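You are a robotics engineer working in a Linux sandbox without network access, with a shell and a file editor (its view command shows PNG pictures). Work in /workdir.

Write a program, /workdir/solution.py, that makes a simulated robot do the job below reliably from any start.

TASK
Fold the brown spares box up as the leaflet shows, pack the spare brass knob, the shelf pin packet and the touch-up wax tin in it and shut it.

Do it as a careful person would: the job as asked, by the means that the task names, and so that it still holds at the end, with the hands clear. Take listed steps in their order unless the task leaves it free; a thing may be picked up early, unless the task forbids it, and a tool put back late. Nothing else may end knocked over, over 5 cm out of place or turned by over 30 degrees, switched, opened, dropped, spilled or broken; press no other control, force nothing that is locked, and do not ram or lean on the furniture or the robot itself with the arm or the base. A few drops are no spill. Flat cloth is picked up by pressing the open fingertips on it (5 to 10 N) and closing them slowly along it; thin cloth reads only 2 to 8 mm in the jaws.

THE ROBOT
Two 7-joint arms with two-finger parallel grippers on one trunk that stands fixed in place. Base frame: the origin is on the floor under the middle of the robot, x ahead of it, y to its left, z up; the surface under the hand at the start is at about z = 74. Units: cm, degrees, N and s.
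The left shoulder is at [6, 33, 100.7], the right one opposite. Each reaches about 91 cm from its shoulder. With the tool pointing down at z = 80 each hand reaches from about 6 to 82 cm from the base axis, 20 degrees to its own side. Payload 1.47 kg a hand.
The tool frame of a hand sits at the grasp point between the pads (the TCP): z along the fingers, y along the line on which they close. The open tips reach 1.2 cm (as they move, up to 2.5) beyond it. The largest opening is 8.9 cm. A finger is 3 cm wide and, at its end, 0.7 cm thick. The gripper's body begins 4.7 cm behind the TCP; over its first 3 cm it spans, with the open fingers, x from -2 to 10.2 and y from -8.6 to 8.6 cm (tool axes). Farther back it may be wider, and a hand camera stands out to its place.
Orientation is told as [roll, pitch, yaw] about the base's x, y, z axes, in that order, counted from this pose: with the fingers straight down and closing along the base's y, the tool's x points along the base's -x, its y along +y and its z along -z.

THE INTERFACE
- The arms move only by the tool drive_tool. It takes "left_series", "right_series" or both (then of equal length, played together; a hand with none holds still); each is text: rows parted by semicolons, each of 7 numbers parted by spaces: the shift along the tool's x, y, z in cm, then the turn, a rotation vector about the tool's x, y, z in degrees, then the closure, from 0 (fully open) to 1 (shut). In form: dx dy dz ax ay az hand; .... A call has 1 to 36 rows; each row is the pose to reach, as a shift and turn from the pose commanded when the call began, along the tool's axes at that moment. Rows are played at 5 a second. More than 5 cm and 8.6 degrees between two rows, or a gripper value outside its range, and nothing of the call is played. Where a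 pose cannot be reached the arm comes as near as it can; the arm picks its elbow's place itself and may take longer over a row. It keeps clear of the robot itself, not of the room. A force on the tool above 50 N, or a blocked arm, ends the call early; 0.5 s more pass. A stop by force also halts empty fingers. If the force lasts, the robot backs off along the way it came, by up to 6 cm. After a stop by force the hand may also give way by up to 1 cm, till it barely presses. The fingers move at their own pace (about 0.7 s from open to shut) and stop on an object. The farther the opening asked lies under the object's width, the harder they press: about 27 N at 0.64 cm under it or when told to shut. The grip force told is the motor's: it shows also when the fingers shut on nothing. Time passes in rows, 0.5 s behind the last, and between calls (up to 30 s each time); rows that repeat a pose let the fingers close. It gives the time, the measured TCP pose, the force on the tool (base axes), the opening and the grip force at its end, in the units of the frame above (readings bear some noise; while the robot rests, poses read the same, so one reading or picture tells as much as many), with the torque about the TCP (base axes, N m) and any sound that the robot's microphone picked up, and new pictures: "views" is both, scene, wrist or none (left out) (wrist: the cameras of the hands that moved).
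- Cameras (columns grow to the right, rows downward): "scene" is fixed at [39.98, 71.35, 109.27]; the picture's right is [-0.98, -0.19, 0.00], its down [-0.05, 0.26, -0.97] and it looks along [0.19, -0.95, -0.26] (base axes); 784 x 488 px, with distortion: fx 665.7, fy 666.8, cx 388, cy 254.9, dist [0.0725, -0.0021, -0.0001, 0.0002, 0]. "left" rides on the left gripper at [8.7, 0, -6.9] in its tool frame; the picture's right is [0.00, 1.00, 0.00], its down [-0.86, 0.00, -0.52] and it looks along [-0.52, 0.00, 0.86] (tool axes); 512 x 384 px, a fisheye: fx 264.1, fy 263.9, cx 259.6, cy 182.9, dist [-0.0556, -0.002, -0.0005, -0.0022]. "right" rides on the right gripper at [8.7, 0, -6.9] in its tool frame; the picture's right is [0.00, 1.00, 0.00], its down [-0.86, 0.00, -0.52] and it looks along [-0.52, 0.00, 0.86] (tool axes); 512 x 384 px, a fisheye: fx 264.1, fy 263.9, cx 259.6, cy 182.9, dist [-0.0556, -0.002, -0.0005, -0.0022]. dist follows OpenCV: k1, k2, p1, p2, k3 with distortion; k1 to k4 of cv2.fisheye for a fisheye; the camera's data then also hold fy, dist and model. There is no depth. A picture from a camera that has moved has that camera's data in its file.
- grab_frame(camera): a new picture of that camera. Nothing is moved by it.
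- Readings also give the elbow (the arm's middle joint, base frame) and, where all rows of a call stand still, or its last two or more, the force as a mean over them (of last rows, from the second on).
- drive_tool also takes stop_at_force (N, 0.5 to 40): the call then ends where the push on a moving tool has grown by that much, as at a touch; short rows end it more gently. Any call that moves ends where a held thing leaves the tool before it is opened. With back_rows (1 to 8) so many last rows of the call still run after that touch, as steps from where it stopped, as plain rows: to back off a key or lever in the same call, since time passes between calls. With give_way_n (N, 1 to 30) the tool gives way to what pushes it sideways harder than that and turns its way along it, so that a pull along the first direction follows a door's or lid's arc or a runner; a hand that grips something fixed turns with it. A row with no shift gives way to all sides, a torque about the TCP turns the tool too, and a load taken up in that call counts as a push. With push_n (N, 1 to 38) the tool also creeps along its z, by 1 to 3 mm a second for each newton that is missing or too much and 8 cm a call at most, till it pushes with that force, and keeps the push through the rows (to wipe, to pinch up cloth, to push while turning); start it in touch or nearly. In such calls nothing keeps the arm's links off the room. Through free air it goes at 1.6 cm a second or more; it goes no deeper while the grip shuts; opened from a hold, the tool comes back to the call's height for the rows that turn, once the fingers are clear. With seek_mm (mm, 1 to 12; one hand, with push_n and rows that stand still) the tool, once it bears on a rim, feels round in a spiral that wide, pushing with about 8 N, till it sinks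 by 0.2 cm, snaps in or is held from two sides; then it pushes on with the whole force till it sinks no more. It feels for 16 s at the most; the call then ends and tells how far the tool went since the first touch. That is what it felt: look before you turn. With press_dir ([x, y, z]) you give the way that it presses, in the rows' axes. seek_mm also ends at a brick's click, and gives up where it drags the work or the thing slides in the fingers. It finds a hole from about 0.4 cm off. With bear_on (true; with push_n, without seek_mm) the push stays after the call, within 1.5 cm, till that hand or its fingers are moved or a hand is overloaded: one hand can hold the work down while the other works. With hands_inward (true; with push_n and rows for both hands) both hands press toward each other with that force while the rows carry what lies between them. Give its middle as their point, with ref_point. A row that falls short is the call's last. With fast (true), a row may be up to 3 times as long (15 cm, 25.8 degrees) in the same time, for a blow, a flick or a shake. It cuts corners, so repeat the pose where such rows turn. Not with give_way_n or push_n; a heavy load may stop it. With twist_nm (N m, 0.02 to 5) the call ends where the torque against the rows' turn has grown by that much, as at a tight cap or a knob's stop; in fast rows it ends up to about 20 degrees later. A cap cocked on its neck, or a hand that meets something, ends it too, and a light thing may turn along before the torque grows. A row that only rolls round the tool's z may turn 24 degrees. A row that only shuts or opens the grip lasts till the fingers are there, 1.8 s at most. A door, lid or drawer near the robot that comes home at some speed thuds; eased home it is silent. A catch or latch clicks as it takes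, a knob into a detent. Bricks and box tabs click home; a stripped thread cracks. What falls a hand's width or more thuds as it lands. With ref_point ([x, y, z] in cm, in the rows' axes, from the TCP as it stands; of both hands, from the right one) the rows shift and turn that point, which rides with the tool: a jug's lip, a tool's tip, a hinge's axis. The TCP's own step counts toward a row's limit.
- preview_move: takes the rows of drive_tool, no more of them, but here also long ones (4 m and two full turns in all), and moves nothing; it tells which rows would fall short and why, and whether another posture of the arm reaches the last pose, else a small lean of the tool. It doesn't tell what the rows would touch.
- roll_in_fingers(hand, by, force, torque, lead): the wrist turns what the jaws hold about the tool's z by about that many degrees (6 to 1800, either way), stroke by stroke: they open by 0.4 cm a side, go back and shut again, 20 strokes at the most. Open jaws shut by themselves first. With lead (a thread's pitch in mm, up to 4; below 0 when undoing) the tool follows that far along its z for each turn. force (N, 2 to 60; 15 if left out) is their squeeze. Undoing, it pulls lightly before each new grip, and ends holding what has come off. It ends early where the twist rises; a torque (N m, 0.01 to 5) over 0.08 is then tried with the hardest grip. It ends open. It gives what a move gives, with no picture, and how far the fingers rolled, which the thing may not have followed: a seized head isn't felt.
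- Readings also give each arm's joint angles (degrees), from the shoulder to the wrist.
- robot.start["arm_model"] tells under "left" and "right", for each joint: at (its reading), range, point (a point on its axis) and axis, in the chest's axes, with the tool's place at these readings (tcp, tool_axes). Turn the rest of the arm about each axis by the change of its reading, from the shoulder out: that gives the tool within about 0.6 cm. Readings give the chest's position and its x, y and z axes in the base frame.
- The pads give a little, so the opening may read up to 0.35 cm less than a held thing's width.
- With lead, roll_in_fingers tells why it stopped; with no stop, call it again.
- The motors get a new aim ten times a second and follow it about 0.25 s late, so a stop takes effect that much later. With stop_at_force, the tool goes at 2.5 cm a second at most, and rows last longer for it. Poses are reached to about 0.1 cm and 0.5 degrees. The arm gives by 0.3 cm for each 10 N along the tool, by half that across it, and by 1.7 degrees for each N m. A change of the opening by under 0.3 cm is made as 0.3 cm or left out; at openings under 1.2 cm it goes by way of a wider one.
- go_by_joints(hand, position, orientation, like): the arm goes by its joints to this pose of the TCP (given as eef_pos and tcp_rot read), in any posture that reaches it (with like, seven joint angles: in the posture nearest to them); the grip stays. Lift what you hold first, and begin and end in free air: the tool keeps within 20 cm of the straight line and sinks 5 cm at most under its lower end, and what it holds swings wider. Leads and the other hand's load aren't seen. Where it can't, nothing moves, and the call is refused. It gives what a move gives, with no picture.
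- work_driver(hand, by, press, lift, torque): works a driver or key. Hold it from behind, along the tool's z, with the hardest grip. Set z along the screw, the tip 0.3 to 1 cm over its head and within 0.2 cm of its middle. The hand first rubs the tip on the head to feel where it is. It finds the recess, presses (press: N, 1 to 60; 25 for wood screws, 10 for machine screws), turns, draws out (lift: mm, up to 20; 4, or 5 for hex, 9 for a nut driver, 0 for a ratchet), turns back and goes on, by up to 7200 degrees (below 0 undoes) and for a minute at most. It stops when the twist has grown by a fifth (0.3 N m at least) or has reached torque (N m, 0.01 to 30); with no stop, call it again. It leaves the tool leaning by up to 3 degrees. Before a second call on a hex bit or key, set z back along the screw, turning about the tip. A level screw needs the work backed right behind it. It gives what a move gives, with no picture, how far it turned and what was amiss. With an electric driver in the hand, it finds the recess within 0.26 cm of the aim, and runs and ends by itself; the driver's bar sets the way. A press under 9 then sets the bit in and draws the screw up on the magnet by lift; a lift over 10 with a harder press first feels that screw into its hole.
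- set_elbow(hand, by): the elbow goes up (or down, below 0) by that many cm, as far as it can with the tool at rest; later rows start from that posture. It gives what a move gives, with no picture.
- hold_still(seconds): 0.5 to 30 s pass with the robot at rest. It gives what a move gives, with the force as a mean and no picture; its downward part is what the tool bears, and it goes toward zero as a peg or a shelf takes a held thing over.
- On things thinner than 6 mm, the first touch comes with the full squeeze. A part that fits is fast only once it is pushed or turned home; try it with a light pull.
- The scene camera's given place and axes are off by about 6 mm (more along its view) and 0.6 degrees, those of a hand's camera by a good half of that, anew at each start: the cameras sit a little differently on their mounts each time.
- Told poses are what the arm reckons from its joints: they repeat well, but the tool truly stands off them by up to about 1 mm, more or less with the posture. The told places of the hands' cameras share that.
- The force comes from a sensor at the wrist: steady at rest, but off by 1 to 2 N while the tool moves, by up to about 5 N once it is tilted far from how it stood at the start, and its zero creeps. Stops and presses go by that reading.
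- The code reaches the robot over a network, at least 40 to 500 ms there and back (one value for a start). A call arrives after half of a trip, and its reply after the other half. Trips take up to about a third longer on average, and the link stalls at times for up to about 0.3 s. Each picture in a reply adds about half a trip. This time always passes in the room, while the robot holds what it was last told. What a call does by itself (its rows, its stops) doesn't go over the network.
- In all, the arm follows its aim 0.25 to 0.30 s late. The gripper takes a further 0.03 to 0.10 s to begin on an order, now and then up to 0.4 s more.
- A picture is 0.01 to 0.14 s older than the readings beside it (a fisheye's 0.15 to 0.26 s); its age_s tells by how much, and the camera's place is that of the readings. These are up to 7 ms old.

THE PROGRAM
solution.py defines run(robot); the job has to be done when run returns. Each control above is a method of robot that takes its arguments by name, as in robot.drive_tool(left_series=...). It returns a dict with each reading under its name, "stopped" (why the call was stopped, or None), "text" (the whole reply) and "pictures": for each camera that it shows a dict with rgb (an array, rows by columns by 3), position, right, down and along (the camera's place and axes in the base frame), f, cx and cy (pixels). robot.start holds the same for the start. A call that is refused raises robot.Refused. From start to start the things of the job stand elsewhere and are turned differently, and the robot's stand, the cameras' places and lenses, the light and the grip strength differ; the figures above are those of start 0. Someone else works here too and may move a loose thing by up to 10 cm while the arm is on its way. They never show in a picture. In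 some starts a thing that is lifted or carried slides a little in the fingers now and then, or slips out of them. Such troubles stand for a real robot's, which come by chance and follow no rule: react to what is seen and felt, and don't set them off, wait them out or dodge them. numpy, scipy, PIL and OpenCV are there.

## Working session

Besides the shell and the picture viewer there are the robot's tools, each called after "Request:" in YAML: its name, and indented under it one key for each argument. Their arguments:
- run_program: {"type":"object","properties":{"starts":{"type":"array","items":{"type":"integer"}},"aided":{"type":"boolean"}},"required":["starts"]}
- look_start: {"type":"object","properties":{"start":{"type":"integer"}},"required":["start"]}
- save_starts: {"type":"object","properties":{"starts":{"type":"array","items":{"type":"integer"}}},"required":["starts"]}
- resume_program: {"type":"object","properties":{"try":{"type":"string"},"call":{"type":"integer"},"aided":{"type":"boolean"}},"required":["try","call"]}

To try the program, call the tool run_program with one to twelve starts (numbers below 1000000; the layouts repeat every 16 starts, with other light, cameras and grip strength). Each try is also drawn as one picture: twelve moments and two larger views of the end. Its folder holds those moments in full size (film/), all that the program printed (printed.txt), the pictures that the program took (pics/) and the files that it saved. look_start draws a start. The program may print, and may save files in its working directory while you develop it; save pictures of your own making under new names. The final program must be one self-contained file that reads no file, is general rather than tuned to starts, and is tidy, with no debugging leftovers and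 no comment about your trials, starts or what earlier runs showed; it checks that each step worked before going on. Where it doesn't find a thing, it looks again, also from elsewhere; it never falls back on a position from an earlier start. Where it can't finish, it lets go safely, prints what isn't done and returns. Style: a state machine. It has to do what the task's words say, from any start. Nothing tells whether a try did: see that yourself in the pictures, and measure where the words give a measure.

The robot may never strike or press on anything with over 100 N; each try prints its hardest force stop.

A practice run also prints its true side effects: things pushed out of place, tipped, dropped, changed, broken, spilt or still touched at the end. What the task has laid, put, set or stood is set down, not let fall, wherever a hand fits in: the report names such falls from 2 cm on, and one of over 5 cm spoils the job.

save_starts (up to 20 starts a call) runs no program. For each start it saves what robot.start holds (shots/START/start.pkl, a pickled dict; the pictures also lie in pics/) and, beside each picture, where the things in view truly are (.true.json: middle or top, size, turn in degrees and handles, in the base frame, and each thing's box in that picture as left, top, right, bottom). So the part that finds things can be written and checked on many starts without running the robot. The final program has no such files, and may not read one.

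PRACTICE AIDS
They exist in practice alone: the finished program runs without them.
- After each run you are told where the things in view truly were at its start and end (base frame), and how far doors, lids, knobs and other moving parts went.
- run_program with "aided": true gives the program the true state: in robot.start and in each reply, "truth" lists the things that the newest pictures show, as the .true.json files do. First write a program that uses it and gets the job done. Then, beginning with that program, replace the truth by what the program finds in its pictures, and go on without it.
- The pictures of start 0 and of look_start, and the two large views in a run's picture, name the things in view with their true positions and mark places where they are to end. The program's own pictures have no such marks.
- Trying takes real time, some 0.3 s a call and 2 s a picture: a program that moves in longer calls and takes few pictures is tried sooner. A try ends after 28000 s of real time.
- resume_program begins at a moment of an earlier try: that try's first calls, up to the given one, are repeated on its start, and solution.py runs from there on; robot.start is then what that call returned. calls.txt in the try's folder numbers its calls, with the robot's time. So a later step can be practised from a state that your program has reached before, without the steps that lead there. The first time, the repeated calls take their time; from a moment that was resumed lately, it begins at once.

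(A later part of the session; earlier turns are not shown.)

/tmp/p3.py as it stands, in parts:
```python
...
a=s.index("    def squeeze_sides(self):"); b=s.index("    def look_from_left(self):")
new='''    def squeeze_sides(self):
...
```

View /workdir/v/a.png

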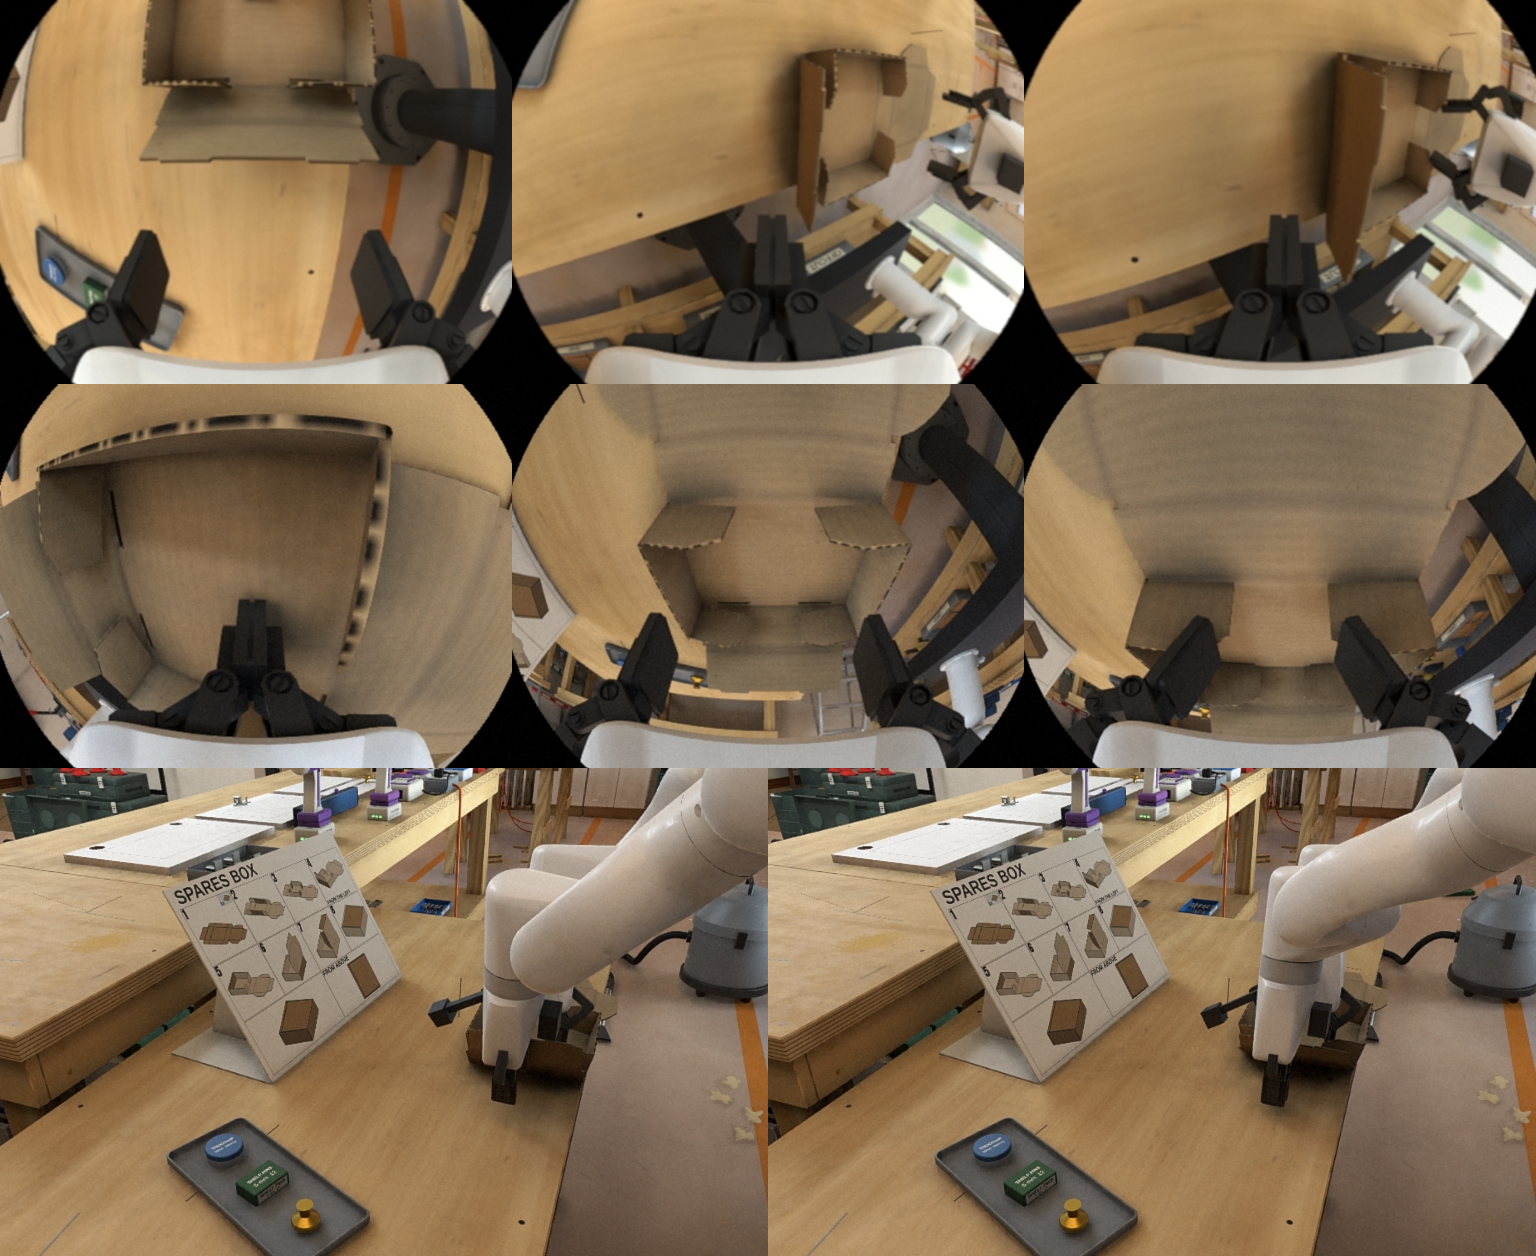

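```bash
cd /workdir && for d in runs/04[4-9]_start* runs/050_start*; do echo -n "${d#runs/} "; grep -m1 "^ears" $d/log.txt | cut -c5-26 | tr '\n' ' '; grep -m1 "^roll " $d/log.txt | sed 's/NS=[0-9]* NFE=[0-9]*//; s/FS=[0-9]* FFE=[0-9]*//' | tr '\n' ' '; grep -m1 "^rolled" $d/log.txt | grep -o "WT=[0-9]*\|.BE=[0-9]*" | tr '\n' ' '; grep -c "^lock 26" $d/log.txt;  done | cut -c1-200
```

```text
044_start16  (-0.20 0.11 6.50) (-0 roll (-0.01 -0.20 4.60) | FW=90 WT=69 IW=19  NBE=100  FBE=100 off=(-0.1 0.1 -0.1) WT=71 NBE=99 FBE=99 2
044_start17 0
044_start18 0
044_start20  (-0.30 -0.30 6.40) (- roll (-0.30 0.60 5.40) | FW=90 WT=73 IW=17  NBE=105  FBE=106 off=(0.2 0.9 -0.1) WT=78 NBE=96 FBE=98 0
044_start22  (0.02 0.50 7.70) (-0. roll (0.69 -0.13 5.30) | FW=90 WT=69 IW=18  NBE=96  FBE=96 off=(-0.1 0.0 -0.2) WT=73 NBE=95 FBE=94 0
044_start23  (-0.21 -0.18 6.60) (- roll (1.16 -0.59 5.10) | FW=90 WT=71 IW=20  NBE=104  FBE=107 off=(0.2 0.9 -0.9) WT=80 NBE=96 FBE=100 0
044_start25  (-0.60 0.30 7.20) (-0 roll (1.70 -0.38 5.30) | FW=90 WT=70 IW=21  NBE=99  FBE=98 off=(0.2 0.3 0.7) WT=79 NBE=95 FBE=95 0
044_start26  (0.01 0.20 6.60) (-0. roll (0.70 -0.13 4.70) | FW=90 WT=70 IW=24  NBE=94  FBE=92 off=(0.1 0.1 -0.1) WT=76 NBE=94 FBE=96 0
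044_start27  (-0.36 0.98 5.70) (-0 roll (0.72 -0.26 5.70) | FW=90 WT=70 IW=21  NBE=95  FBE=92 off=(0.1 0.2 -0.1) WT=78 NBE=93 FBE=93 0
044_start28  (0.31 0.93 6.80) (-0. roll (0.31 -0.07 4.50) | FW=90 WT=71 IW=18  NBE=89  FBE=97 off=(-0.2 0.1 0.1) WT=80 NBE=90 FBE=99 0
044_start29 0
044_start30  (0.29 -0.22 6.50) (-0 roll (-0.44 -0.67 4.80) | FW=90 WT=70 IW=25  NBE=98  FBE=98 off=(0.1 0.0 -0.2) WT=76 NBE=96 FBE=96 0
045_start16  (0.19 -0.41 7.50) (-0 roll (0.21 0.29 4.80) | FW=90 WT=70 IW=29  NBE=97  FBE=91 off=(0.0 0.1 -0.2) WT=70 NBE=96 FBE=90 5
045_start18  (-0.23 -0.38 7.10) (- roll (0.41 0.17 4.60) | FW=90 WT=71 IW=30  NBE=100  FBE=98 off=(-0.2 0.1 0.2) WT=77 NBE=97 FBE=94 0
045_start29  (-0.27 0.23 7.10) (-0 roll (0.50 -0.06 4.50) | FW=90 WT=70 IW=33  NBE=97  FBE=99 off=(0.0 0.2 -0.2) WT=78 NBE=94 FBE=95 0
045_start32  (-0.08 0.40 7.20) (-0 roll (0.03 0.90 4.60) | FW=90 WT=70 IW=28  NBE=96  FBE=98 off=(-0.1 0.1 -0.1) WT=70 NBE=94 FBE=95 5
045_start33  (0.30 0.09 6.90) (-0. roll (0.11 0.30 5.20) | FW=90 WT=70 IW=30  NBE=93  FBE=91 off=(0.0 0.1 0.2) WT=74 NBE=95 FBE=95 0
045_start34 0
045_start35  (0.12 0.29 6.70) (-0. roll (1.53 0.38 4.70) | FW=90 WT=70 IW=34  NBE=99  FBE=98 off=(-0.1 0.2 0.1) WT=78 NBE=96 FBE=94 0
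045_start36  (-0.19 0.40 6.80) (-0 roll (-0.00 -0.10 4.30) | FW=90 WT=71 IW=32  NBE=98  FBE=100 off=(0.0 0.2 0.1) WT=78 NBE=94 FBE=97 0
045_start37  (-0.07 0.50 7.30) (-0 roll (0.19 -0.21 4.00) | FW=90 WT=70 IW=32  NBE=97  FBE=98 off=(0.0 0.1 0.1) WT=74 NBE=94 FBE=94 0
045_start40  (-0.59 0.22 6.20) (-0 roll (-0.01 -0.20 4.70) | FW=90 WT=70 IW=32  NBE=97  FBE=97 off=(-0.1 0.3 0.2) WT=76 NBE=94 FBE=94 0
045_start45  (0.17 -0.23 6.80) (-0 roll (0.36 -0.35 4.00) | FW=90 WT=70 IW=30  NBE=97  FBE=97 off=(-0.0 0.0 0.1) WT=76 NBE=95 FBE=95 0
045_start47  (-0.09 0.20 6.60) (-0 roll (0.79 -0.24 4.10) | FW=90 WT=71 IW=31  NBE=97  FBE=97 off=(0.0 0.1 -0.0) WT=75 NBE=97 FBE=97 0
046_start32 0
047_start32 0
048_start32 0
049_start16 0
049_start19  (-0.09 0.21 6.20) (-0 roll (0.05 -1.00 5.70) | FW=90 WT=72 IW=32  NBE=106  FBE=109 off=(0.3 0.9 -0.5) WT=78 NBE=96 FBE=101 0
049_start34  (-0.17 0.41 6.60) (-0 roll (1.09 -0.19 4.90) | FW=90 WT=71 IW=31  NBE=98  FBE=98 off=(0.0 0.2 -0.4) WT=75 NBE=95 FBE=95 0
049_start38  (-1.09 0.16 4.80) (-0 roll (0.30 0.08 4.80) | FW=90 WT=70 IW=30  NBE=97  FBE=96 off=(-0.2 0.1 0.2) WT=74 NBE=93 FBE=94 0
049_start39  (-0.08 0.31 7.00) (-0 roll (1.17 -0.39 4.40) | FW=90 WT=70 IW=34  NBE=96  FBE=97 off=(-0.1 0.2 -0.1) WT=80 NBE=91 FBE=92 0
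049_start41  (-0.10 0.20 7.20) (-0 roll (-0.10 -0.10 4.90) | FW=90 WT=70 IW=28  NBE=99  FBE=99 off=(0.0 0.1 0.5) WT=70 NBE=98 FBE=98 0
049_start42  (-0.17 0.41 5.60) (-0 roll (-0.15 -0.69 4.20) | FW=90 WT=71 IW=31  NBE=98  FBE=99 off=(-0.0 0.2 -0.3) WT=77 NBE=95 FBE=96 0
049_start43  (-0.30 0.20 7.10) (-0 roll (0.10 -0.10 4.70) | FW=90 WT=70 IW=31  NBE=97  FBE=97 off=(-0.1 0.2 -0.1) WT=73 NBE=92 FBE=92 1
049_start44  (0.00 0.00 7.50) (-0. roll (-0.10 0.30 4.80) | FW=90 WT=70 IW=31  NBE=94  FBE=92 off=(-0.2 0.2 -0.0) WT=74 NBE=93 FBE=91 0
049_start46  (-0.40 0.05 4.00) (-0 roll (0.43 0.25 4.80) | FW=90 WT=71 IW=29  NBE=99  FBE=98 off=(-0.1 0.2 0.1) WT=77 NBE=95 FBE=95 0
049_start48  (0.46 -0.73 6.50) (-0 roll (0.67 -0.54 4.60) | FW=90 WT=70 IW=29  NBE=98  FBE=97 off=(-0.0 0.1 0.2) WT=76 NBE=95 FBE=95 0
049_start50  (-0.66 0.55 6.40) (-0 roll (0.27 -0.32 5.10) | FW=90 WT=71 IW=34  NBE=107  FBE=107 off=(0.1 1.0 -0.4) WT=80 NBE=98 FBE=99 0
050_start16  (0.10 0.01 6.70) (-0. roll (-0.27 -0.52 4.30) | FW=90 WT=70 IW=30  NBE=100  FBE=99 off=(0.0 0.1 0.3) WT=70 NBE=99 FBE=98 2
050_start17  (-0.10 0.10 7.30) (-0 roll (-0.12 -0.80 4.30) | FW=90 WT=70 IW=30  NBE=98  FBE=98 off=(-0.0 -0.1 -0.2) WT=77 NBE=96 FBE=95 0
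050_start20  (-0.00 -0.10 7.30) (- roll (-0.49 0.32 5.30) | FW=90 WT=71 IW=29  NBE=96  FBE=97 off=(-0.1 0.2 -0.2) WT=78 NBE=94 FBE=94 0
050_start21  (0.04 0.50 7.90) (-0. roll (-0.78 0.26 4.50) | FW=90 WT=71 IW=32  NBE=96  FBE=97 off=(-0.1 0.1 -0.7) WT=77 NBE=94 FBE=95 0
050_start22  (0.02 0.50 6.90) (-0. roll (-0.11 -0.29 4.70) | FW=90 WT=71 IW=28  NBE=96  FBE=97 off=(-0.1 -0.0 -0.6) WT=74 NBE=94 FBE=95 0
050_start23  (-0.09 0.11 8.30) (-0 roll (1.53 0.38 4.70) | FW=90 WT=71 IW=30  NBE=96  FBE=97 off=(0.0 0.0 -0.3) WT=79 NBE=93 FBE=96 0
050_start24  (-1.05 1.15 4.20) (-0 roll (0.47 -0.62 6.50) | FW=90 WT=74 IW=32  NBE=108  FBE=108 off=(0.3 1.1 -0.1) WT=72 NBE=95 FBE=96 0
050_start25  (-0.00 0.10 7.30) (-0 roll (0.10 -0.60 0.10) | FW=50 WT=15 IW=2  NBE=90  FBE=89 off=(0.3 10.2 1.7) WT=12 NBE=90 FBE=89 2
050_start26  (-0.38 0.33 6.90) (-0 roll (0.65 0.76 5.10) | FW=90 WT=71 IW=32  NBE=91  FBE=92 off=(0.0 0.1 -0.2) WT=73 NBE=93 FBE=95 0
050_start27  (-0.11 -0.40 5.20) (- roll (0.21 0.49 4.70) | FW=90 WT=71 IW=31  NBE=92  FBE=91 off=(0.1 0.2 -0.2) WT=74 NBE=93 FBE=94 0
050_start34  (0.01 0.10 4.40) (-0. roll (-0.03 -0.30 4.40) | FW=90 WT=70 IW=30  NBE=97  FBE=99 off=(-0.0 -0.0 -0.4) WT=75 NBE=97 FBE=99 0
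050_start35 0
```

```bash
cd /workdir && for s in 1 5 6 13 14; do echo "--- 043_$s"; grep -v ">>" runs/043_start$s/log.txt | grep -i "^roll\|^pinch\|^stroke\|^lock\|^seat\|^press\|click" | cut -c1-220 | head -8; done; echo; for d in runs/046_start32 runs/047_start32 runs/048_start32 runs/049_start43 runs/049_start41; do echo "--- $d"; grep -v ">>" $d/log.txt | grep "^roll\|^pinch\|^stroke\|^lock\|^spread" | cut -c1-200 | head -24; done
```

```text
--- 043_1
roll (0.50 -0.00 4.60) FBE=98 FFE=90 FS=92 FW=90 IW=21 NBE=97 NFE=90 NS=92 WT=69 box=(47.5 -18.1 180.0)
roll 167 (0.52 2.80 3.50) (0.09 -4.99 1.62) 2.85 7.80 
roll 174 (-0.28 3.40 2.40) (0.08 -5.43 1.69) 2.43 8.00 
roll 180 (-0.38 3.40 2.60) (0.07 -5.84 1.76) 2.01 5.90 
roll 186 (0.61 1.90 -0.60) (0.04 -6.59 1.51) 1.32 4.10 
rolled FBE=95 FFE=90 FS=92 FW=90 IW=105 NBE=94 NFE=90 NS=92 WT=75 box=(47.5 -17.8 179.6)
lock 8 (1.91 -1.19 8.10) (-0.09 -6.56 5.17) 2 
lock 18 (6.13 -4.96 17.70) (-0.10 -6.49 5.07) 2 
--- 043_5
roll (1.56 -0.61 4.70) FBE=98 FFE=90 FS=92 FW=90 IW=24 NBE=98 NFE=90 NS=92 WT=70 box=(51.0 -6.2 184.1)
roll 167 (-0.06 3.31 4.10) (-0.07 -4.99 1.64) 2.84 9.30 
roll 174 (0.05 2.10 6.00) (-0.08 -5.51 1.76) 2.32 5.50 
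roll 180 (-0.77 3.16 4.00) (-0.08 -5.85 1.78) 2.00 8.00 
roll 186 (-0.85 2.17 -0.50) (0.01 -6.58 1.58) 1.28 4.20 
rolled FBE=96 FFE=90 FS=92 FW=90 IW=106 NBE=95 NFE=90 NS=92 WT=75 box=(51.0 -5.9 184.3)
lock 8 (2.89 -1.52 7.80) (-0.04 -6.58 5.17) 2 
lock 18 (6.50 -4.30 18.10) (-0.10 -6.48 5.12) 2 
--- 043_6
roll (0.59 -0.32 4.80) FBE=97 FFE=90 FS=92 FW=90 IW=22 NBE=98 NFE=90 NS=92 WT=69 box=(52.8 -9.1 181.7)
roll 167 (-0.31 3.11 2.80) (-0.05 -4.98 1.56) 2.88 7.30 
roll 174 (-0.21 2.91 2.90) (-0.06 -5.36 1.61) 2.56 12.90 
roll 180 (-0.12 2.70 3.50) (-0.05 -5.81 1.69) 2.12 10.20 
roll 186 (0.45 1.79 2.80) (-0.10 -6.52 1.68) 1.28 2.60 
rolled FBE=95 FFE=90 FS=92 FW=90 IW=103 NBE=96 NFE=90 NS=92 WT=77 box=(52.8 -8.9 181.7)
lock 8 (2.77 -1.27 7.70) (-0.01 -6.52 5.13) 2 
lock 18 (5.92 -3.06 16.80) (-0.06 -6.42 5.05) 2 
--- 043_13
roll (1.52 -0.72 5.00) FBE=97 FFE=90 FS=92 FW=90 IW=22 NBE=97 NFE=90 NS=92 WT=70 box=(46.8 -6.0 187.7)
roll 167 (2.72 3.56 5.40) (-0.00 -5.00 1.54) 2.88 10.40 
roll 174 (2.34 1.59 7.00) (-0.00 -5.59 1.68) 2.27 5.80 
roll 180 (1.64 0.18 1.60) (0.03 -6.32 1.41) 1.85 0.00 
roll 186 (2.48 1.88 1.40) (0.11 -6.51 1.57) 1.32 5.80 
rolled FBE=96 FFE=90 FS=92 FW=90 IW=104 NBE=96 NFE=90 NS=92 WT=76 box=(46.7 -5.8 188.1)
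lock 8 (2.89 -0.29 7.00) (-0.04 -6.65 5.15) 2 
lock 18 (6.88 -1.33 17.90) (-0.08 -6.52 5.06) 2 
--- 043_14
roll (0.52 -0.27 4.70) FBE=99 FFE=90 FS=92 FW=90 IW=23 NBE=99 NFE=90 NS=92 WT=70 box=(55.9 -6.7 176.4)
roll 167 (-0.41 4.78 3.80) (0.00 -4.99 1.57) 2.89 8.00 
roll 174 (1.20 1.58 4.90) (-0.01 -5.64 1.62) 2.52 12.70 
roll 180 (-0.10 1.50 4.80) (-0.01 -6.08 1.70) 2.08 10.70 
roll 186 (-0.71 1.66 2.50) (-0.04 -6.54 1.73) 1.36 4.90 
rolled FBE=94 FFE=90 FS=91 FW=90 IW=109 NBE=93 NFE=90 NS=90 WT=69 box=(56.0 -6.2 175.9)
lock 8 (3.86 -1.21 8.60) (-0.11 -6.59 5.25) 0 
lock 18 (7.00 -2.42 17.30) (-0.20 -6.57 5.24) 0 

--- runs/046_start32
pinch F (1.53 -2.06 0.90) R (0.31 0.29 4.40) tip (0.00 -7.30 1.51) gap 0.96 9N clk 0 FW=90.0 WT=69.9 IW=110.1 NS=91.8 FS=91.8 NFE=90.0 FFE=90.0
stroke F (4.44 -7.26 14.80) R (-0.08 0.60 3.80) tip (-0.03 -7.22 1.55) gap 0.96 23N clk 0 FW=90.0 WT=69.6 IW=110.5 NS=91.8 FS=91.8 NFE=90.0 FFE=90.0
stroke more F (5.82 -7.81 23.00) R (1.09 -0.34 -0.20) tip (-0.14 -7.04 1.54) gap 0.93 23N clk 0 FW=90.0 WT=70.3 IW=109.8 NS=91.8 FS=91.8 NFE=90.0 FFE=90.0
--- runs/047_start32
pinch F (0.89 -0.33 2.90) R (0.40 -0.01 4.50) tip (0.02 -7.19 1.78) gap 0.96 7N clk 0 FW=90.0 WT=70.1 IW=109.9 NS=91.8 FS=91.8 NFE=0.0 FFE=0.0
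--- runs/048_start32
pinch F (0.72 -2.23 -0.10) R (0.42 0.49 4.10) tip (0.02 -6.88 1.82) gap 0.96 9N clk 0 FW=90.0 WT=69.9 IW=110.1 NS=91.8 FS=91.8 NFE=0.0 FFE=0.0
stroke F (3.10 -2.91 8.20) R (-0.70 0.13 0.20) tip (-0.06 -6.78 1.57) gap 0.96 10N clk 0 FW=89.8 WT=73.7 IW=106.5 NS=90.7 FS=90.7 NFE=0.0 FFE=0.0
--- runs/049_start43
roll (0.10 -0.10 4.70) | FW=90 WT=70 IW=31 NS=92 NFE=90 NBE=97 FS=92 FFE=90 FBE=97 off=(-0.1 0.2 -0.1)
rolled (-0.07 1.90 4.50) (-0.07 -6.13 1.78) 1.89 13.90 | FW=90 WT=73 IW=98 NS=92 NFE=90 NBE=92 FS=92 FFE=90 FBE=92 off=(-0.1 -0.4 -0.1)
pinch (-0.13 -2.10 0.30) (-0.14 -7.01 1.85) 1.03 8.60 | FW=90 WT=70 IW=108 NS=92 NFE=90 NBE=93 FS=92 FFE=90 FBE=94 off=(-0.1 -0.2 -0.2)
stroke (2.74 -4.44 10.10) (-0.23 -6.95 1.76) 0 | FW=90 WT=70 IW=108 NS=92 NFE=90 NBE=94 FS=92 FFE=90 FBE=94 off=(-0.1 -0.2 -0.4)
lock 8 (3.16 -2.84 8.50) (0.00 -6.69 5.26) 0 
lock 16 (5.53 -5.18 17.30) (-0.02 -6.66 5.25) 0 
lock 26 (9.08 -8.83 25.70) (-0.03 -6.64 5.24) 0 
pinch (0.67 -1.91 -0.10) (-0.01 -6.93 1.91) 0.97 6.40 | FW=90 WT=70 IW=110 NS=92 NFE=90 NBE=95 FS=92 FFE=90 FBE=96 off=(-0.2 -0.1 -0.6)
spread 3.80 3.80 (0.20 0.30 4.80) | FW=90 WT=70 IW=110 NS=92 NFE=90 NBE=91 FS=92 FFE=90 FBE=91 off=(-0.1 -0.0 -0.6)
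spread 4.40 4.44 (-0.30 0.10 5.50) | FW=90 WT=71 IW=109 NS=91 NFE=90 NBE=91 FS=92 FFE=90 FBE=92 off=(-0.2 -0.1 -0.6)
spread 4.80 4.88 (0.00 0.00 5.70) | FW=90 WT=71 IW=109 NS=90 NFE=90 NBE=92 FS=91 FFE=90 FBE=92 off=(-0.2 -0.1 -0.6)
spread 5.20 5.36 (-0.21 -0.40 5.90) | FW=90 WT=72 IW=108 NS=90 NFE=90 NBE=92 FS=90 FFE=90 FBE=92 off=(-0.2 -0.1 -0.6)
spread 2 2.05 (-0.40 -0.19 -0.10) | FW=90 WT=72 IW=108 NS=91 NFE=90 NBE=90 FS=92 FFE=90 FBE=89 off=(-0.2 -0.1 -0.4)
stroke (2.47 -1.84 7.60) (-0.14 -6.74 1.65) 0 | FW=90 WT=79 IW=101 NS=90 NFE=90 NBE=90 FS=91 FFE=90 FBE=89 off=(-0.3 0.1 -0.2)
lock 8 (1.59 -0.62 6.80) (-0.01 -6.59 5.16) 2 
lock 16 (4.95 -3.77 15.70) (-0.04 -6.47 5.12) 2 
--- runs/049_start41
roll (-0.10 -0.10 4.90) | FW=90 WT=70 IW=28 NS=92 NFE=90 NBE=99 FS=92 FFE=90 FBE=99 off=(0.0 0.1 0.5)
rolled (-0.93 2.19 3.50) (-0.05 -6.24 1.88) 1.37 4.30 | FW=90 WT=70 IW=109 NS=92 NFE=90 NBE=98 FS=92 FFE=90 FBE=98 off=(0.0 0.0 0.3)
pinch (-1.36 -2.42 0.00) (-0.01 -6.88 1.94) 0.95 9.00 | FW=90 WT=71 IW=109 NS=92 NFE=90 NBE=98 FS=92 FFE=90 FBE=98 off=(0.0 -0.0 0.3)
stroke (3.98 -5.04 11.40) (-0.10 -6.80 1.90) 0 | FW=90 WT=74 IW=106 NS=92 NFE=90 NBE=98 FS=92 FFE=90 FBE=99 off=(-0.0 0.0 -0.1)
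lock 8 (3.72 -1.54 8.80) (-0.08 -6.63 5.19) 2 
lock 16 (6.95 -3.29 16.50) (-0.08 -6.61 5.14) 2 
```

```bash
cd /workdir && cat dev/res.py dev/x.py mk.py; for d in runs/045_start* runs/049_start* runs/050_start*; do echo -n "${d#runs/} "; grep -v ">>" $d/log.txt | grep -m1 "^stroke" | sed 's/NFE.*//' | tr '\n' ' ';  grep -m1 "^lock 8" $d/log.txt | cut -d')' -f2- | tr '\n' ' '; grep -m1 "^lock 16" $d/log.txt | cut -d')' -f2-; done | grep stroke | cut -c1-200
```

```text
def resumed(robot,grip=None,mounts=None):
    j=Job(Spy(robot))
    for c in ('scene','left','right'): j.robot.grab_frame(camera=c)
    j.box=j.work_place=TR.box; j.fold=Counter(TR.fold); j.grip=grip; j.calibrated=True
    if mounts: j.eyes.mounts={h:np.array(m) for h,m in zip(HANDS,mounts)}
    return j
def ex(j,label):
    j.robot.grab_frame(camera='scene'); f=TR.fold; a=j.arms
    _out(label,'F',j.force('left'),'R',j.force('right'),'tip',j.tip('left'),'gap %.2f %.0fN'%(a.measured('left').gap,a.reply['left_gripper_force']),'clk',a.clicks,' '.join('%s=%.1f'%(AB(k),f.get(k,0)) for k in ROLL+SIDES+EARS[::2]))
def run(robot):
    try: experiment(robot)
    except Exception: traceback.print_exc(file=LOG); LOG.flush()
def experiment(robot):
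    j=resumed(robot,('right',6.9)); a=j.arms
    a.aim['left']=a.aim['left']._replace(p=a.aim['left'].p-a.force('left')/22)
    a.aim['right']=a.aim['right']._replace(p=a.aim['right'].p-a.force('right')/22)
    j.work('left',[j.astride(1.9,1.4)]+[j.astride(1.9,0.55)]*4,turn_step=3); ex(j,'pinch')
    R=attitude(90,-18)
    at=lambda z,gap:j.box.pose([0,6.9,z],R,gap)
    j.work('right',at(6,7.9),step=0.6); a.settle('right'); j.work('right',[at(6,2)]*3); j.work('right',at(2.8,2),step=0.8); ex(j,'between')
    for g in (3.8,4.2,4.6,5.0):
        j.work('right',[at(2.8,g)]*3); ex(j,'open %s -> %.2f %.0fN'%(g,a.measured('right').gap,a.reply['right_gripper_force']))
    j.work('right',[at(2.8,2)]*3); ex(j,'shut')
    j.work('left',j.astride(1.1,0.55),step=0.2); ex(j,'stroke')
    j.work('left',[j.astride(1.3,3)]*2); a.rise('left',WALL_TOP+1.5); ex(j,'let go')
    j.move('left', [j.box.pose([0, -6.75, WALL_TOP + z], attitude(180)) for z in (1.5, 1.5, 1.5, 0.5)])
    for f in (8,16,26):
        j.push('left',-Z,f,rows=8); ex(j,'press %d'%f)
import sys,re
src=''.join(open('/workdir/src/'+f).read() for f in ('1_head.py','2_arms.py','3_box.py','4a_fit.py','4b_eyes.py','5_job.py'))
if sys.argv[1:]==['final']:
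    src=re.sub(r'(?m)^ *self\.log\(.*\n','',src)
else:
    src+=open('/workdir/dev/hooks.py').read()
    for f in sys.argv[1:]: src+='\n'+open('/workdir/dev/'+f).read()
compile(src,'solution.py','exec')
open('/workdir/solution.py','w').write(src); print(len(src.splitlines()),'lines')
045_start16 stroke (1.45 -4.75 8.40) (-0.19 -6.95 1.61) 0 | FW=90 WT=70 IW=110 NS=92   (0.01 -6.69 5.21) 0   (-0.01 -6.67 5.19) 0 
045_start18 stroke (5.05 -6.38 17.30) (-0.01 -6.87 1.93) 0 | FW=90 WT=79 IW=102 NS=92   (-0.01 -6.59 5.16) 2   (-0.05 -6.60 5.07) 2 
045_start29 stroke (4.68 -6.93 15.50) (-0.04 -6.82 1.83) 0 | FW=90 WT=79 IW=102 NS=92   (-0.03 -6.59 5.16) 2   (-0.05 -6.60 5.09) 2 
045_start32 stroke (2.44 -4.20 9.10) (-0.14 -7.01 1.65) 0 | FW=90 WT=70 IW=110 NS=92   (-0.03 -6.79 5.29) 0   (-0.07 -6.76 5.27) 0 
045_start33 stroke (3.39 -5.87 10.60) (-0.08 -6.89 1.78) 0 | FW=90 WT=76 IW=104 NS=92   (-0.01 -6.60 5.20) 2   (-0.01 -6.52 5.13) 2 
045_start34 045_start35 stroke (6.77 -5.93 14.30) (-0.04 -6.85 1.88) 0 | FW=90 WT=79 IW=101 NS=90   (-0.10 -6.56 5.19) 2   (-0.09 -6.54 5.12) 2 
045_start36 stroke (4.05 -4.55 10.80) (-0.12 -6.87 1.80) 2 | FW=90 WT=80 IW=100 NS=90   (-0.05 -6.53 5.17) 2   (-0.07 -6.51 5.12) 2 
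045_start37 stroke (1.46 -4.78 9.00) (-0.12 -6.87 1.66) 0 | FW=90 WT=77 IW=103 NS=92   (0.03 -6.61 5.20) 2   (0.02 -6.58 5.13) 2 
045_start40 stroke (3.90 -6.13 12.00) (-0.07 -6.76 1.88) 0 | FW=90 WT=79 IW=102 NS=92   (-0.04 -6.58 5.17) 2   (-0.05 -6.54 5.12) 2 
045_start45 stroke (4.85 -7.32 15.50) (-0.03 -6.82 1.85) 0 | FW=90 WT=77 IW=103 NS=92   (0.05 -6.66 5.15) 2   (0.06 -6.60 5.12) 2 
045_start47 stroke (6.77 -6.19 15.60) (-0.04 -6.78 1.92) 0 | FW=90 WT=77 IW=104 NS=92   (-0.04 -6.61 5.16) 2   (-0.04 -6.58 5.10) 2 
049_start16 049_start19 stroke (6.21 -5.83 17.60) (-0.04 -6.89 1.92) 2 | FW=90 WT=80 IW=100 NS=91   (-0.03 -6.65 5.23) 2   (-0.03 -6.62 5.15) 2 
049_start34 stroke (3.30 -6.38 11.30) (-0.11 -6.91 1.72) 0 | FW=90 WT=79 IW=102 NS=92   (-0.02 -6.70 5.14) 2   (-0.03 -6.64 5.08) 2 
049_start38 stroke (5.78 -6.31 14.50) (-0.01 -6.85 1.88) 0 | FW=90 WT=76 IW=105 NS=92   (-0.07 -6.58 5.15) 2   (-0.05 -6.51 5.07) 2 
049_start39 stroke (5.12 -5.20 15.50) (-0.00 -6.85 1.94) 2 | FW=90 WT=81 IW=100 NS=91   (-0.05 -6.61 5.18) 2   (-0.04 -6.58 5.12) 2 
049_start41 stroke (3.98 -5.04 11.40) (-0.10 -6.80 1.90) 0 | FW=90 WT=74 IW=106 NS=92   (-0.08 -6.63 5.19) 2   (-0.08 -6.61 5.14) 2 
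049_start42 stroke (4.62 -6.47 13.30) (-0.08 -6.76 1.87) 0 | FW=90 WT=79 IW=102 NS=92   (-0.03 -6.66 5.07) 2   (-0.04 -6.57 4.99) 2 
049_start43 stroke (2.74 -4.44 10.10) (-0.23 -6.95 1.76) 0 | FW=90 WT=70 IW=108 NS=92   (0.00 -6.69 5.26) 0   (-0.02 -6.66 5.25) 0 
049_start44 stroke (6.20 -6.00 16.20) (-0.02 -6.82 1.93) 0 | FW=90 WT=76 IW=104 NS=92   (-0.04 -6.70 5.13) 2   (-0.05 -6.61 5.08) 2 
049_start46 stroke (4.08 -5.79 14.50) (-0.05 -6.86 1.92) 0 | FW=90 WT=78 IW=102 NS=92   (-0.00 -6.68 5.12) 2   (-0.03 -6.65 5.08) 2 
049_start48 stroke (5.64 -6.44 12.80) (-0.10 -6.78 1.92) 0 | FW=90 WT=77 IW=103 NS=90   (-0.00 -6.56 5.12) 2   (-0.02 -6.50 5.06) 2 
049_start50 stroke (4.48 -4.08 12.80) (0.07 -6.87 1.71) 2 | FW=90 WT=81 IW=100 NS=91   (0.01 -6.63 5.16) 2   (0.01 -6.62 5.09) 2 
050_start16 stroke (2.02 -4.78 10.20) (0.01 -6.73 1.73) 0 | FW=90 WT=70 IW=110 NS=92   (-0.04 -6.69 5.02) 0   (-0.05 -6.65 5.00) 0 
050_start17 stroke (3.49 -7.11 12.40) (-0.07 -6.78 1.89) 0 | FW=90 WT=78 IW=103 NS=92   (-0.03 -6.60 5.17) 2   (-0.04 -6.57 5.12) 2 
050_start20 stroke (3.05 -6.33 14.70) (-0.12 -6.90 1.89) 2 | FW=90 WT=80 IW=101 NS=92   (-0.03 -6.74 5.17) 2   (-0.06 -6.65 5.09) 2 
050_start21 stroke (4.39 -6.66 15.40) (-0.04 -6.86 1.91) 0 | FW=90 WT=78 IW=102 NS=90   (-0.07 -6.60 5.16) 2   (-0.07 -6.58 5.11) 2 
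050_start22 stroke (4.68 -6.74 13.70) (-0.05 -6.87 1.89) 0 | FW=90 WT=76 IW=105 NS=92   (-0.07 -6.62 5.17) 2   (-0.06 -6.53 5.12) 2 
050_start23 stroke (6.28 -5.79 14.20) (-0.00 -6.83 1.88) 0 | FW=90 WT=80 IW=101 NS=91   (0.02 -6.63 5.16) 2   (0.01 -6.60 5.11) 2 
050_start24 stroke (3.12 -6.54 12.70) (-0.09 -6.75 1.85) 0 | FW=90 WT=76 IW=104 NS=91   (-0.04 -6.57 5.24) 2   (-0.05 -6.53 5.19) 2 
050_start25 stroke (0.00 -0.50 -0.20) (0.03 -6.85 1.03) 0 | FW=40 WT=12 NS=76   (0.03 -6.70 2.87) 0   (-0.02 -6.65 -0.00) 0 
050_start26 stroke (3.88 -5.06 11.90) (-0.11 -6.87 1.78) 0 | FW=90 WT=78 IW=102 NS=90   (-0.07 -6.59 5.18) 2   (-0.07 -6.57 5.13) 2 
050_start27 stroke (3.93 -6.41 12.60) (-0.05 -6.89 1.88) 0 | FW=90 WT=76 IW=104 NS=92   (-0.06 -6.62 5.14) 2   (-0.06 -6.60 5.09) 2 
050_start34 stroke (4.29 -5.35 13.20) (-0.08 -6.84 1.86) 0 | FW=90 WT=79 IW=101 NS=92   (-0.04 -6.69 5.16) 2   (-0.08 -6.58 5.09) 2 
```

```bash
cd /workdir && sed -n 176,186p runs/050_start25/log.txt | cut -c1-330; echo; grep -h ">>" runs/049_start*/log.txt runs/050_start*/log.txt | grep -v "\['stops so far" | grep -i "left the tool" | cut -c1-200 | sed 's/>> [0-9]*//' | sort | uniq -c | sort -rn | head -12
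```

```text
== roll_front call 424 t 845.20 00:36:14
  see 429 [55.7 -30.6 183] q0.83 n1 WT=59 IW=24 NS=91 FS=91 | FW=52 WT=34 IW=59 NS=80 NFE=86 NBE=90 FS=80 FFE=85 FBE=89 off=(0.1 -0.0 0.2)
ears (0.12 0.29 7.10) (-0.12 7.04 4.08) 
  see 436 [55.3 -30.5 183] q0.77 n10 FW*=49 WT*=66 IW=24 | FW=52 WT=34 IW=59 NS=92 NFE=89 NBE=94 FS=92 FFE=89 FBE=93 off=(-0.3 0.1 0.3)
roll (-0.25 -2.59 0.80) | FW=78 WT=44 IW=59 NS=92 NFE=89 NBE=96 FS=92 FFE=89 FBE=95 off=(-0.3 0.1 0.3)
   >> 440 drive_tool ['left hand out of reach, approached as far as the arm can: row 12 (row 12: the arm is stretched; short by 0.3 cm and 3.0 degrees)']
   >> 442 drive_tool ['stopped in row 2 (left hand): the held thing left the tool; the commanded pose is now the measured one']
FAILED roll_front row 1 steps farther than a row can; nothing moved | FW=87 WT=60 IW=95 NS=92 NFE=90 NBE=102 FS=92 FFE=90 FBE=99 off=(-0.1 0.4 -0.1)
  see 452 [54.9 -30.7 183] q0.81 n4 FW*=54 WT*=48 IW*=65 NS=81 | FW=52 WT=45 IW=58 NS=74 NFE=86 NBE=90 FS=81 FFE=85 FBE=89 off=(-0.2 0.2 0.1)
   q l (44 29 -23 22 25 32 -66) (56 79 -3 98 65 81 46) r (-37 16 -22 87 18 48 -130) (4 30 7 115 33 78 58)
== roll_front call 452 t 921.30 00:41:10

     27     drive_tool ['stopped in row 3 (left hand): the held thing left the tool; the commanded pose is now the measured one']
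     10     drive_tool ['stopped in row 3 (right hand): the held thing left the tool; the commanded pose is now the measured one']
      2     drive_tool ['stopped in row 2 (left hand): the held thing left the tool; the commanded pose is now the measured one']
      1     drive_tool ['stopped in row 7 (right hand): the held thing left the tool; the commanded pose is now the measured one']
```

```bash
cd /workdir && grep -v ">>" runs/050_start35/log.txt | awk '/== raise_front/{p=1} p' | grep -v "^   q" | cut -c1-230 | head -30; echo ------; for s in 34 27; do grep -v ">>" runs/050_start$s/log.txt | awk '/FAULT: dropped/{p=1} p' | grep -v "^   q" | cut -c1-200 | head -8; done
```

```text
== raise_front call 126 t 270.20 23:56:28
  see 137 [51.8 -5.7 184] q0.85 n1  | NS=81 NFE=87 NBE=90 FS=82 FFE=86 FBE=91 off=(-0.0 -0.1 -0.0)
FAULT: muted
  see 141 [51.7 -5.7 184] q0.80 n2 FW*=27 WT*=18 | NS=81 NFE=87 NBE=90 FS=82 FFE=86 FBE=91 off=(-0.1 -0.1 -0.1)
FAILED raise_front the front wall stands at 28 degrees | NS=81 NFE=87 NBE=90 FS=82 FFE=86 FBE=91 off=(-0.1 -0.1 -0.1)
  see 150 [51.3 -5.9 184] q0.72 n4 FW=27 WT=18 | NS=81 NFE=87 NBE=90 FS=82 FFE=86 FBE=91 off=(-0.1 -0.0 -0.4)
== raise_front call 150 t 314.10 23:59:26
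  see 158 [51.4 -5.9 184] q0.81 n1 FW=27 WT=18 | NS=81 NFE=87 NBE=90 FS=82 FFE=86 FBE=91 off=(-0.0 -0.1 0.1)
  see 166 [51.4 -5.9 184] q0.80 n2 FW*=26 WT*=18 | NS=81 NFE=87 NBE=90 FS=82 FFE=86 FBE=91 off=(-0.0 -0.1 -0.0)
FAILED raise_front the front wall stands at 27 degrees | NS=81 NFE=87 NBE=90 FS=82 FFE=86 FBE=91 off=(-0.0 -0.1 -0.0)
  see 175 [50.9 -6.0 184] q0.84 n3 FW=26 WT=18 | NS=81 NFE=87 NBE=90 FS=82 FFE=86 FBE=91 off=(-0.0 0.1 0.0)
== raise_front call 175 t 369.90 00:03:16
  see 183 [51.0 -6.1 184] q0.80 n2 FW=26 WT=18 | NS=81 NFE=87 NBE=90 FS=82 FFE=86 FBE=91 off=(-0.0 -0.1 0.0)
  see 191 [51.0 -6.1 185] q0.81 n2 FW*=25 WT*=20 | NS=81 NFE=87 NBE=89 FS=82 FFE=86 FBE=91 off=(-0.0 -0.1 -0.1)
FAILED raise_front the front wall stands at 26 degrees | NS=81 NFE=87 NBE=89 FS=82 FFE=86 FBE=91 off=(-0.0 -0.1 -0.1)
  see 200 [50.5 -6.2 185] q0.73 n4 FW=25 WT=20 | NS=81 NFE=87 NBE=89 FS=82 FFE=86 FBE=91 off=(-0.1 -0.0 -0.0)
== raise_front call 200 t 425.90 00:07:06
  see 208 [50.6 -6.2 185] q0.81 n1 FW=25 WT=20 | NS=81 NFE=87 NBE=89 FS=82 FFE=86 FBE=91 off=(-0.1 -0.1 -0.2)
  see 216 [50.6 -6.2 185] q0.80 n2 FW*=25 WT*=19 | NS=81 NFE=87 NBE=89 FS=82 FFE=86 FBE=91 off=(-0.1 -0.1 -0.1)
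FAILED raise_front the front wall stands at 26 degrees | NS=81 NFE=87 NBE=89 FS=82 FFE=86 FBE=91 off=(-0.1 -0.1 -0.1)
  see 225 [50.3 -6.3 185] q0.73 n4 FW=25 WT=19 | NS=81 NFE=87 NBE=89 FS=82 FFE=86 FBE=91 off=(-0.0 -0.0 -0.3)
== raise_front call 225 t 483.90 00:11:29
  see 233 [50.3 -6.3 185] q0.81 n1 FW=25 WT=19 | NS=81 NFE=87 NBE=89 FS=82 FFE=86 FBE=91 off=(-0.1 -0.1 -0.2)
  see 241 [50.3 -6.3 185] q0.80 n2 FW*=26 WT*=19 | NS=81 NFE=87 NBE=89 FS=82 FFE=86 FBE=91 off=(-0.1 -0.1 -0.2)
FAILED raise_front the front wall stands at 27 degrees | NS=81 NFE=87 NBE=89 FS=82 FFE=86 FBE=91 off=(-0.1 -0.1 -0.2)
  see 250 [49.9 -6.5 186] q0.72 n4 FW=26 WT=19 | NS=81 NFE=87 NBE=89 FS=82 FFE=86 FBE=91 off=(-0.0 -0.1 -0.0)
end 250 539.70 | NS=81 NFE=87 NBE=89 FS=82 FFE=86 FBE=91 off=(-0.0 -0.1 -0.0)
------
FAULT: dropped touch-up wax tin (-3.58 -7.19 6.10)
FAILED pack a move was stopped: the held thing left the tool | FW=89 WT=86 IW=93 BW=43 LF=49 NS=92 NFE=90 NBE=90 NW=53 FS=92 FFE=90 FBE=89 FWg=53 off=(0.0 0.0 0.4)
  see 326 [49.4 -5.6 186] q0.84 n1  | FW=89 WT=86 IW=93 BW=43 LF=49 NS=92 NFE=90 NBE=90 NW=53 FS=92 FFE=90 FBE=89 FWg=53 off=(-0.0 0.0 0.3)
== pack call 326 t 676.50 00:26:44
FAILED pack the touch-up wax tin was not found | FW=89 WT=86 IW=93 BW=43 LF=49 NS=92 NFE=90 NBE=90 NW=53 FS=92 FFE=90 FBE=89 FWg=53 off=(-0.1 0.0 0.2)
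  see 347 [49.5 -5.5 186] q0.91 n1  | FW=89 WT=86 IW=93 BW=43 LF=49 NS=92 NFE=90 NBE=90 NW=53 FS=92 FFE=90 FBE=89 FWg=53 off=(-0.0 0.0 0.4)
== pack call 347 t 709.10 00:28:10
FAILED pack the touch-up wax tin was not found | FW=89 WT=86 IW=93 BW=43 LF=49 NS=92 NFE=90 NBE=90 NW=53 FS=92 FFE=90 FBE=89 FWg=53 off=(-0.0 0.0 0.3)
FAULT: dropped touch-up wax tin (-3.66 -6.15 6.14)
FAILED pack a move was stopped: the held thing left the tool | FW=89 WT=85 IW=94 BW=43 LF=48 NS=92 NFE=90 NBE=89 NW=53 FS=92 FFE=90 FBE=90 FWg=52 off=(0.0 -0.1 0.1)
  see 329 [50.4 -15.0 181] q0.91 n1  | FW=89 WT=85 IW=94 BW=43 LF=48 NS=92 NFE=90 NBE=89 NW=53 FS=92 FFE=90 FBE=90 FWg=52 off=(0.0 0.0 0.1)
== pack call 329 t 610.90 00:23:06
FAILED pack the touch-up wax tin was not found | FW=89 WT=85 IW=94 BW=43 LF=48 NS=92 NFE=90 NBE=89 NW=53 FS=92 FFE=90 FBE=90 FWg=52 off=(0.0 0.0 0.0)
  see 350 [50.4 -15.0 181] q0.93 n1  | FW=89 WT=85 IW=94 BW=43 LF=48 NS=92 NFE=90 NBE=89 NW=53 FS=92 FFE=90 FBE=90 FWg=52 off=(0.1 0.0 0.2)
== pack call 350 t 637.40 00:24:26
FAILED pack the touch-up wax tin was not found | FW=89 WT=85 IW=94 BW=43 LF=48 NS=92 NFE=90 NBE=89 NW=53 FS=92 FFE=90 FBE=90 FWg=52 off=(0.0 0.0 0.1)
```

```bash
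cd /workdir && for s in 34 27; do ls runs/050_start$s/pics | grep -v json | tail -42 | tr '\n' ' '; echo; done
```

```text
372_right.png 374_left.png 376_left.png 378_left.png 380_left.png 382_left.png 384_left.png 386_left.png 387_scene.png 392_left.png 393_right.png 395_left.png 397_left.png 399_left.png 401_left.png 403_left.png 405_left.png 407_left.png 408_scene.png 413_left.png 414_right.png 416_left.png 418_left.png 420_left.png 422_left.png 424_left.png 426_left.png 428_left.png 429_scene.png 434_left.png 435_right.png 437_left.png 439_left.png 441_left.png 443_left.png 445_left.png 447_left.png 449_left.png 450_scene.png 455_left.png 456_right.png 457_scene.png 
375_right.png 377_left.png 379_left.png 381_left.png 383_left.png 385_left.png 387_left.png 389_left.png 390_scene.png 395_left.png 396_right.png 398_left.png 400_left.png 402_left.png 404_left.png 406_left.png 408_left.png 410_left.png 411_scene.png 416_left.png 417_right.png 419_left.png 421_left.png 423_left.png 425_left.png 427_left.png 429_left.png 431_left.png 432_scene.png 437_left.png 438_right.png 440_left.png 442_left.png 444_left.png 446_left.png 448_left.png 450_left.png 452_left.png 453_scene.png 458_left.png 459_right.png 460_scene.png 
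```

```bash
cd /workdir && python -c "
from PIL import Image
W=Image.new('RGB',(1536,768))
for r,(s,fs) in enumerate(((34,['374','378','380']),(27,['377','381','383']))):
  for i,f in enumerate(fs): W.paste(Image.open('runs/050_start%d/pics/%s_left.png'%(s,f)),(512*i,384*r))
W.save('v/a.png')"
```

```text
(no output)
```

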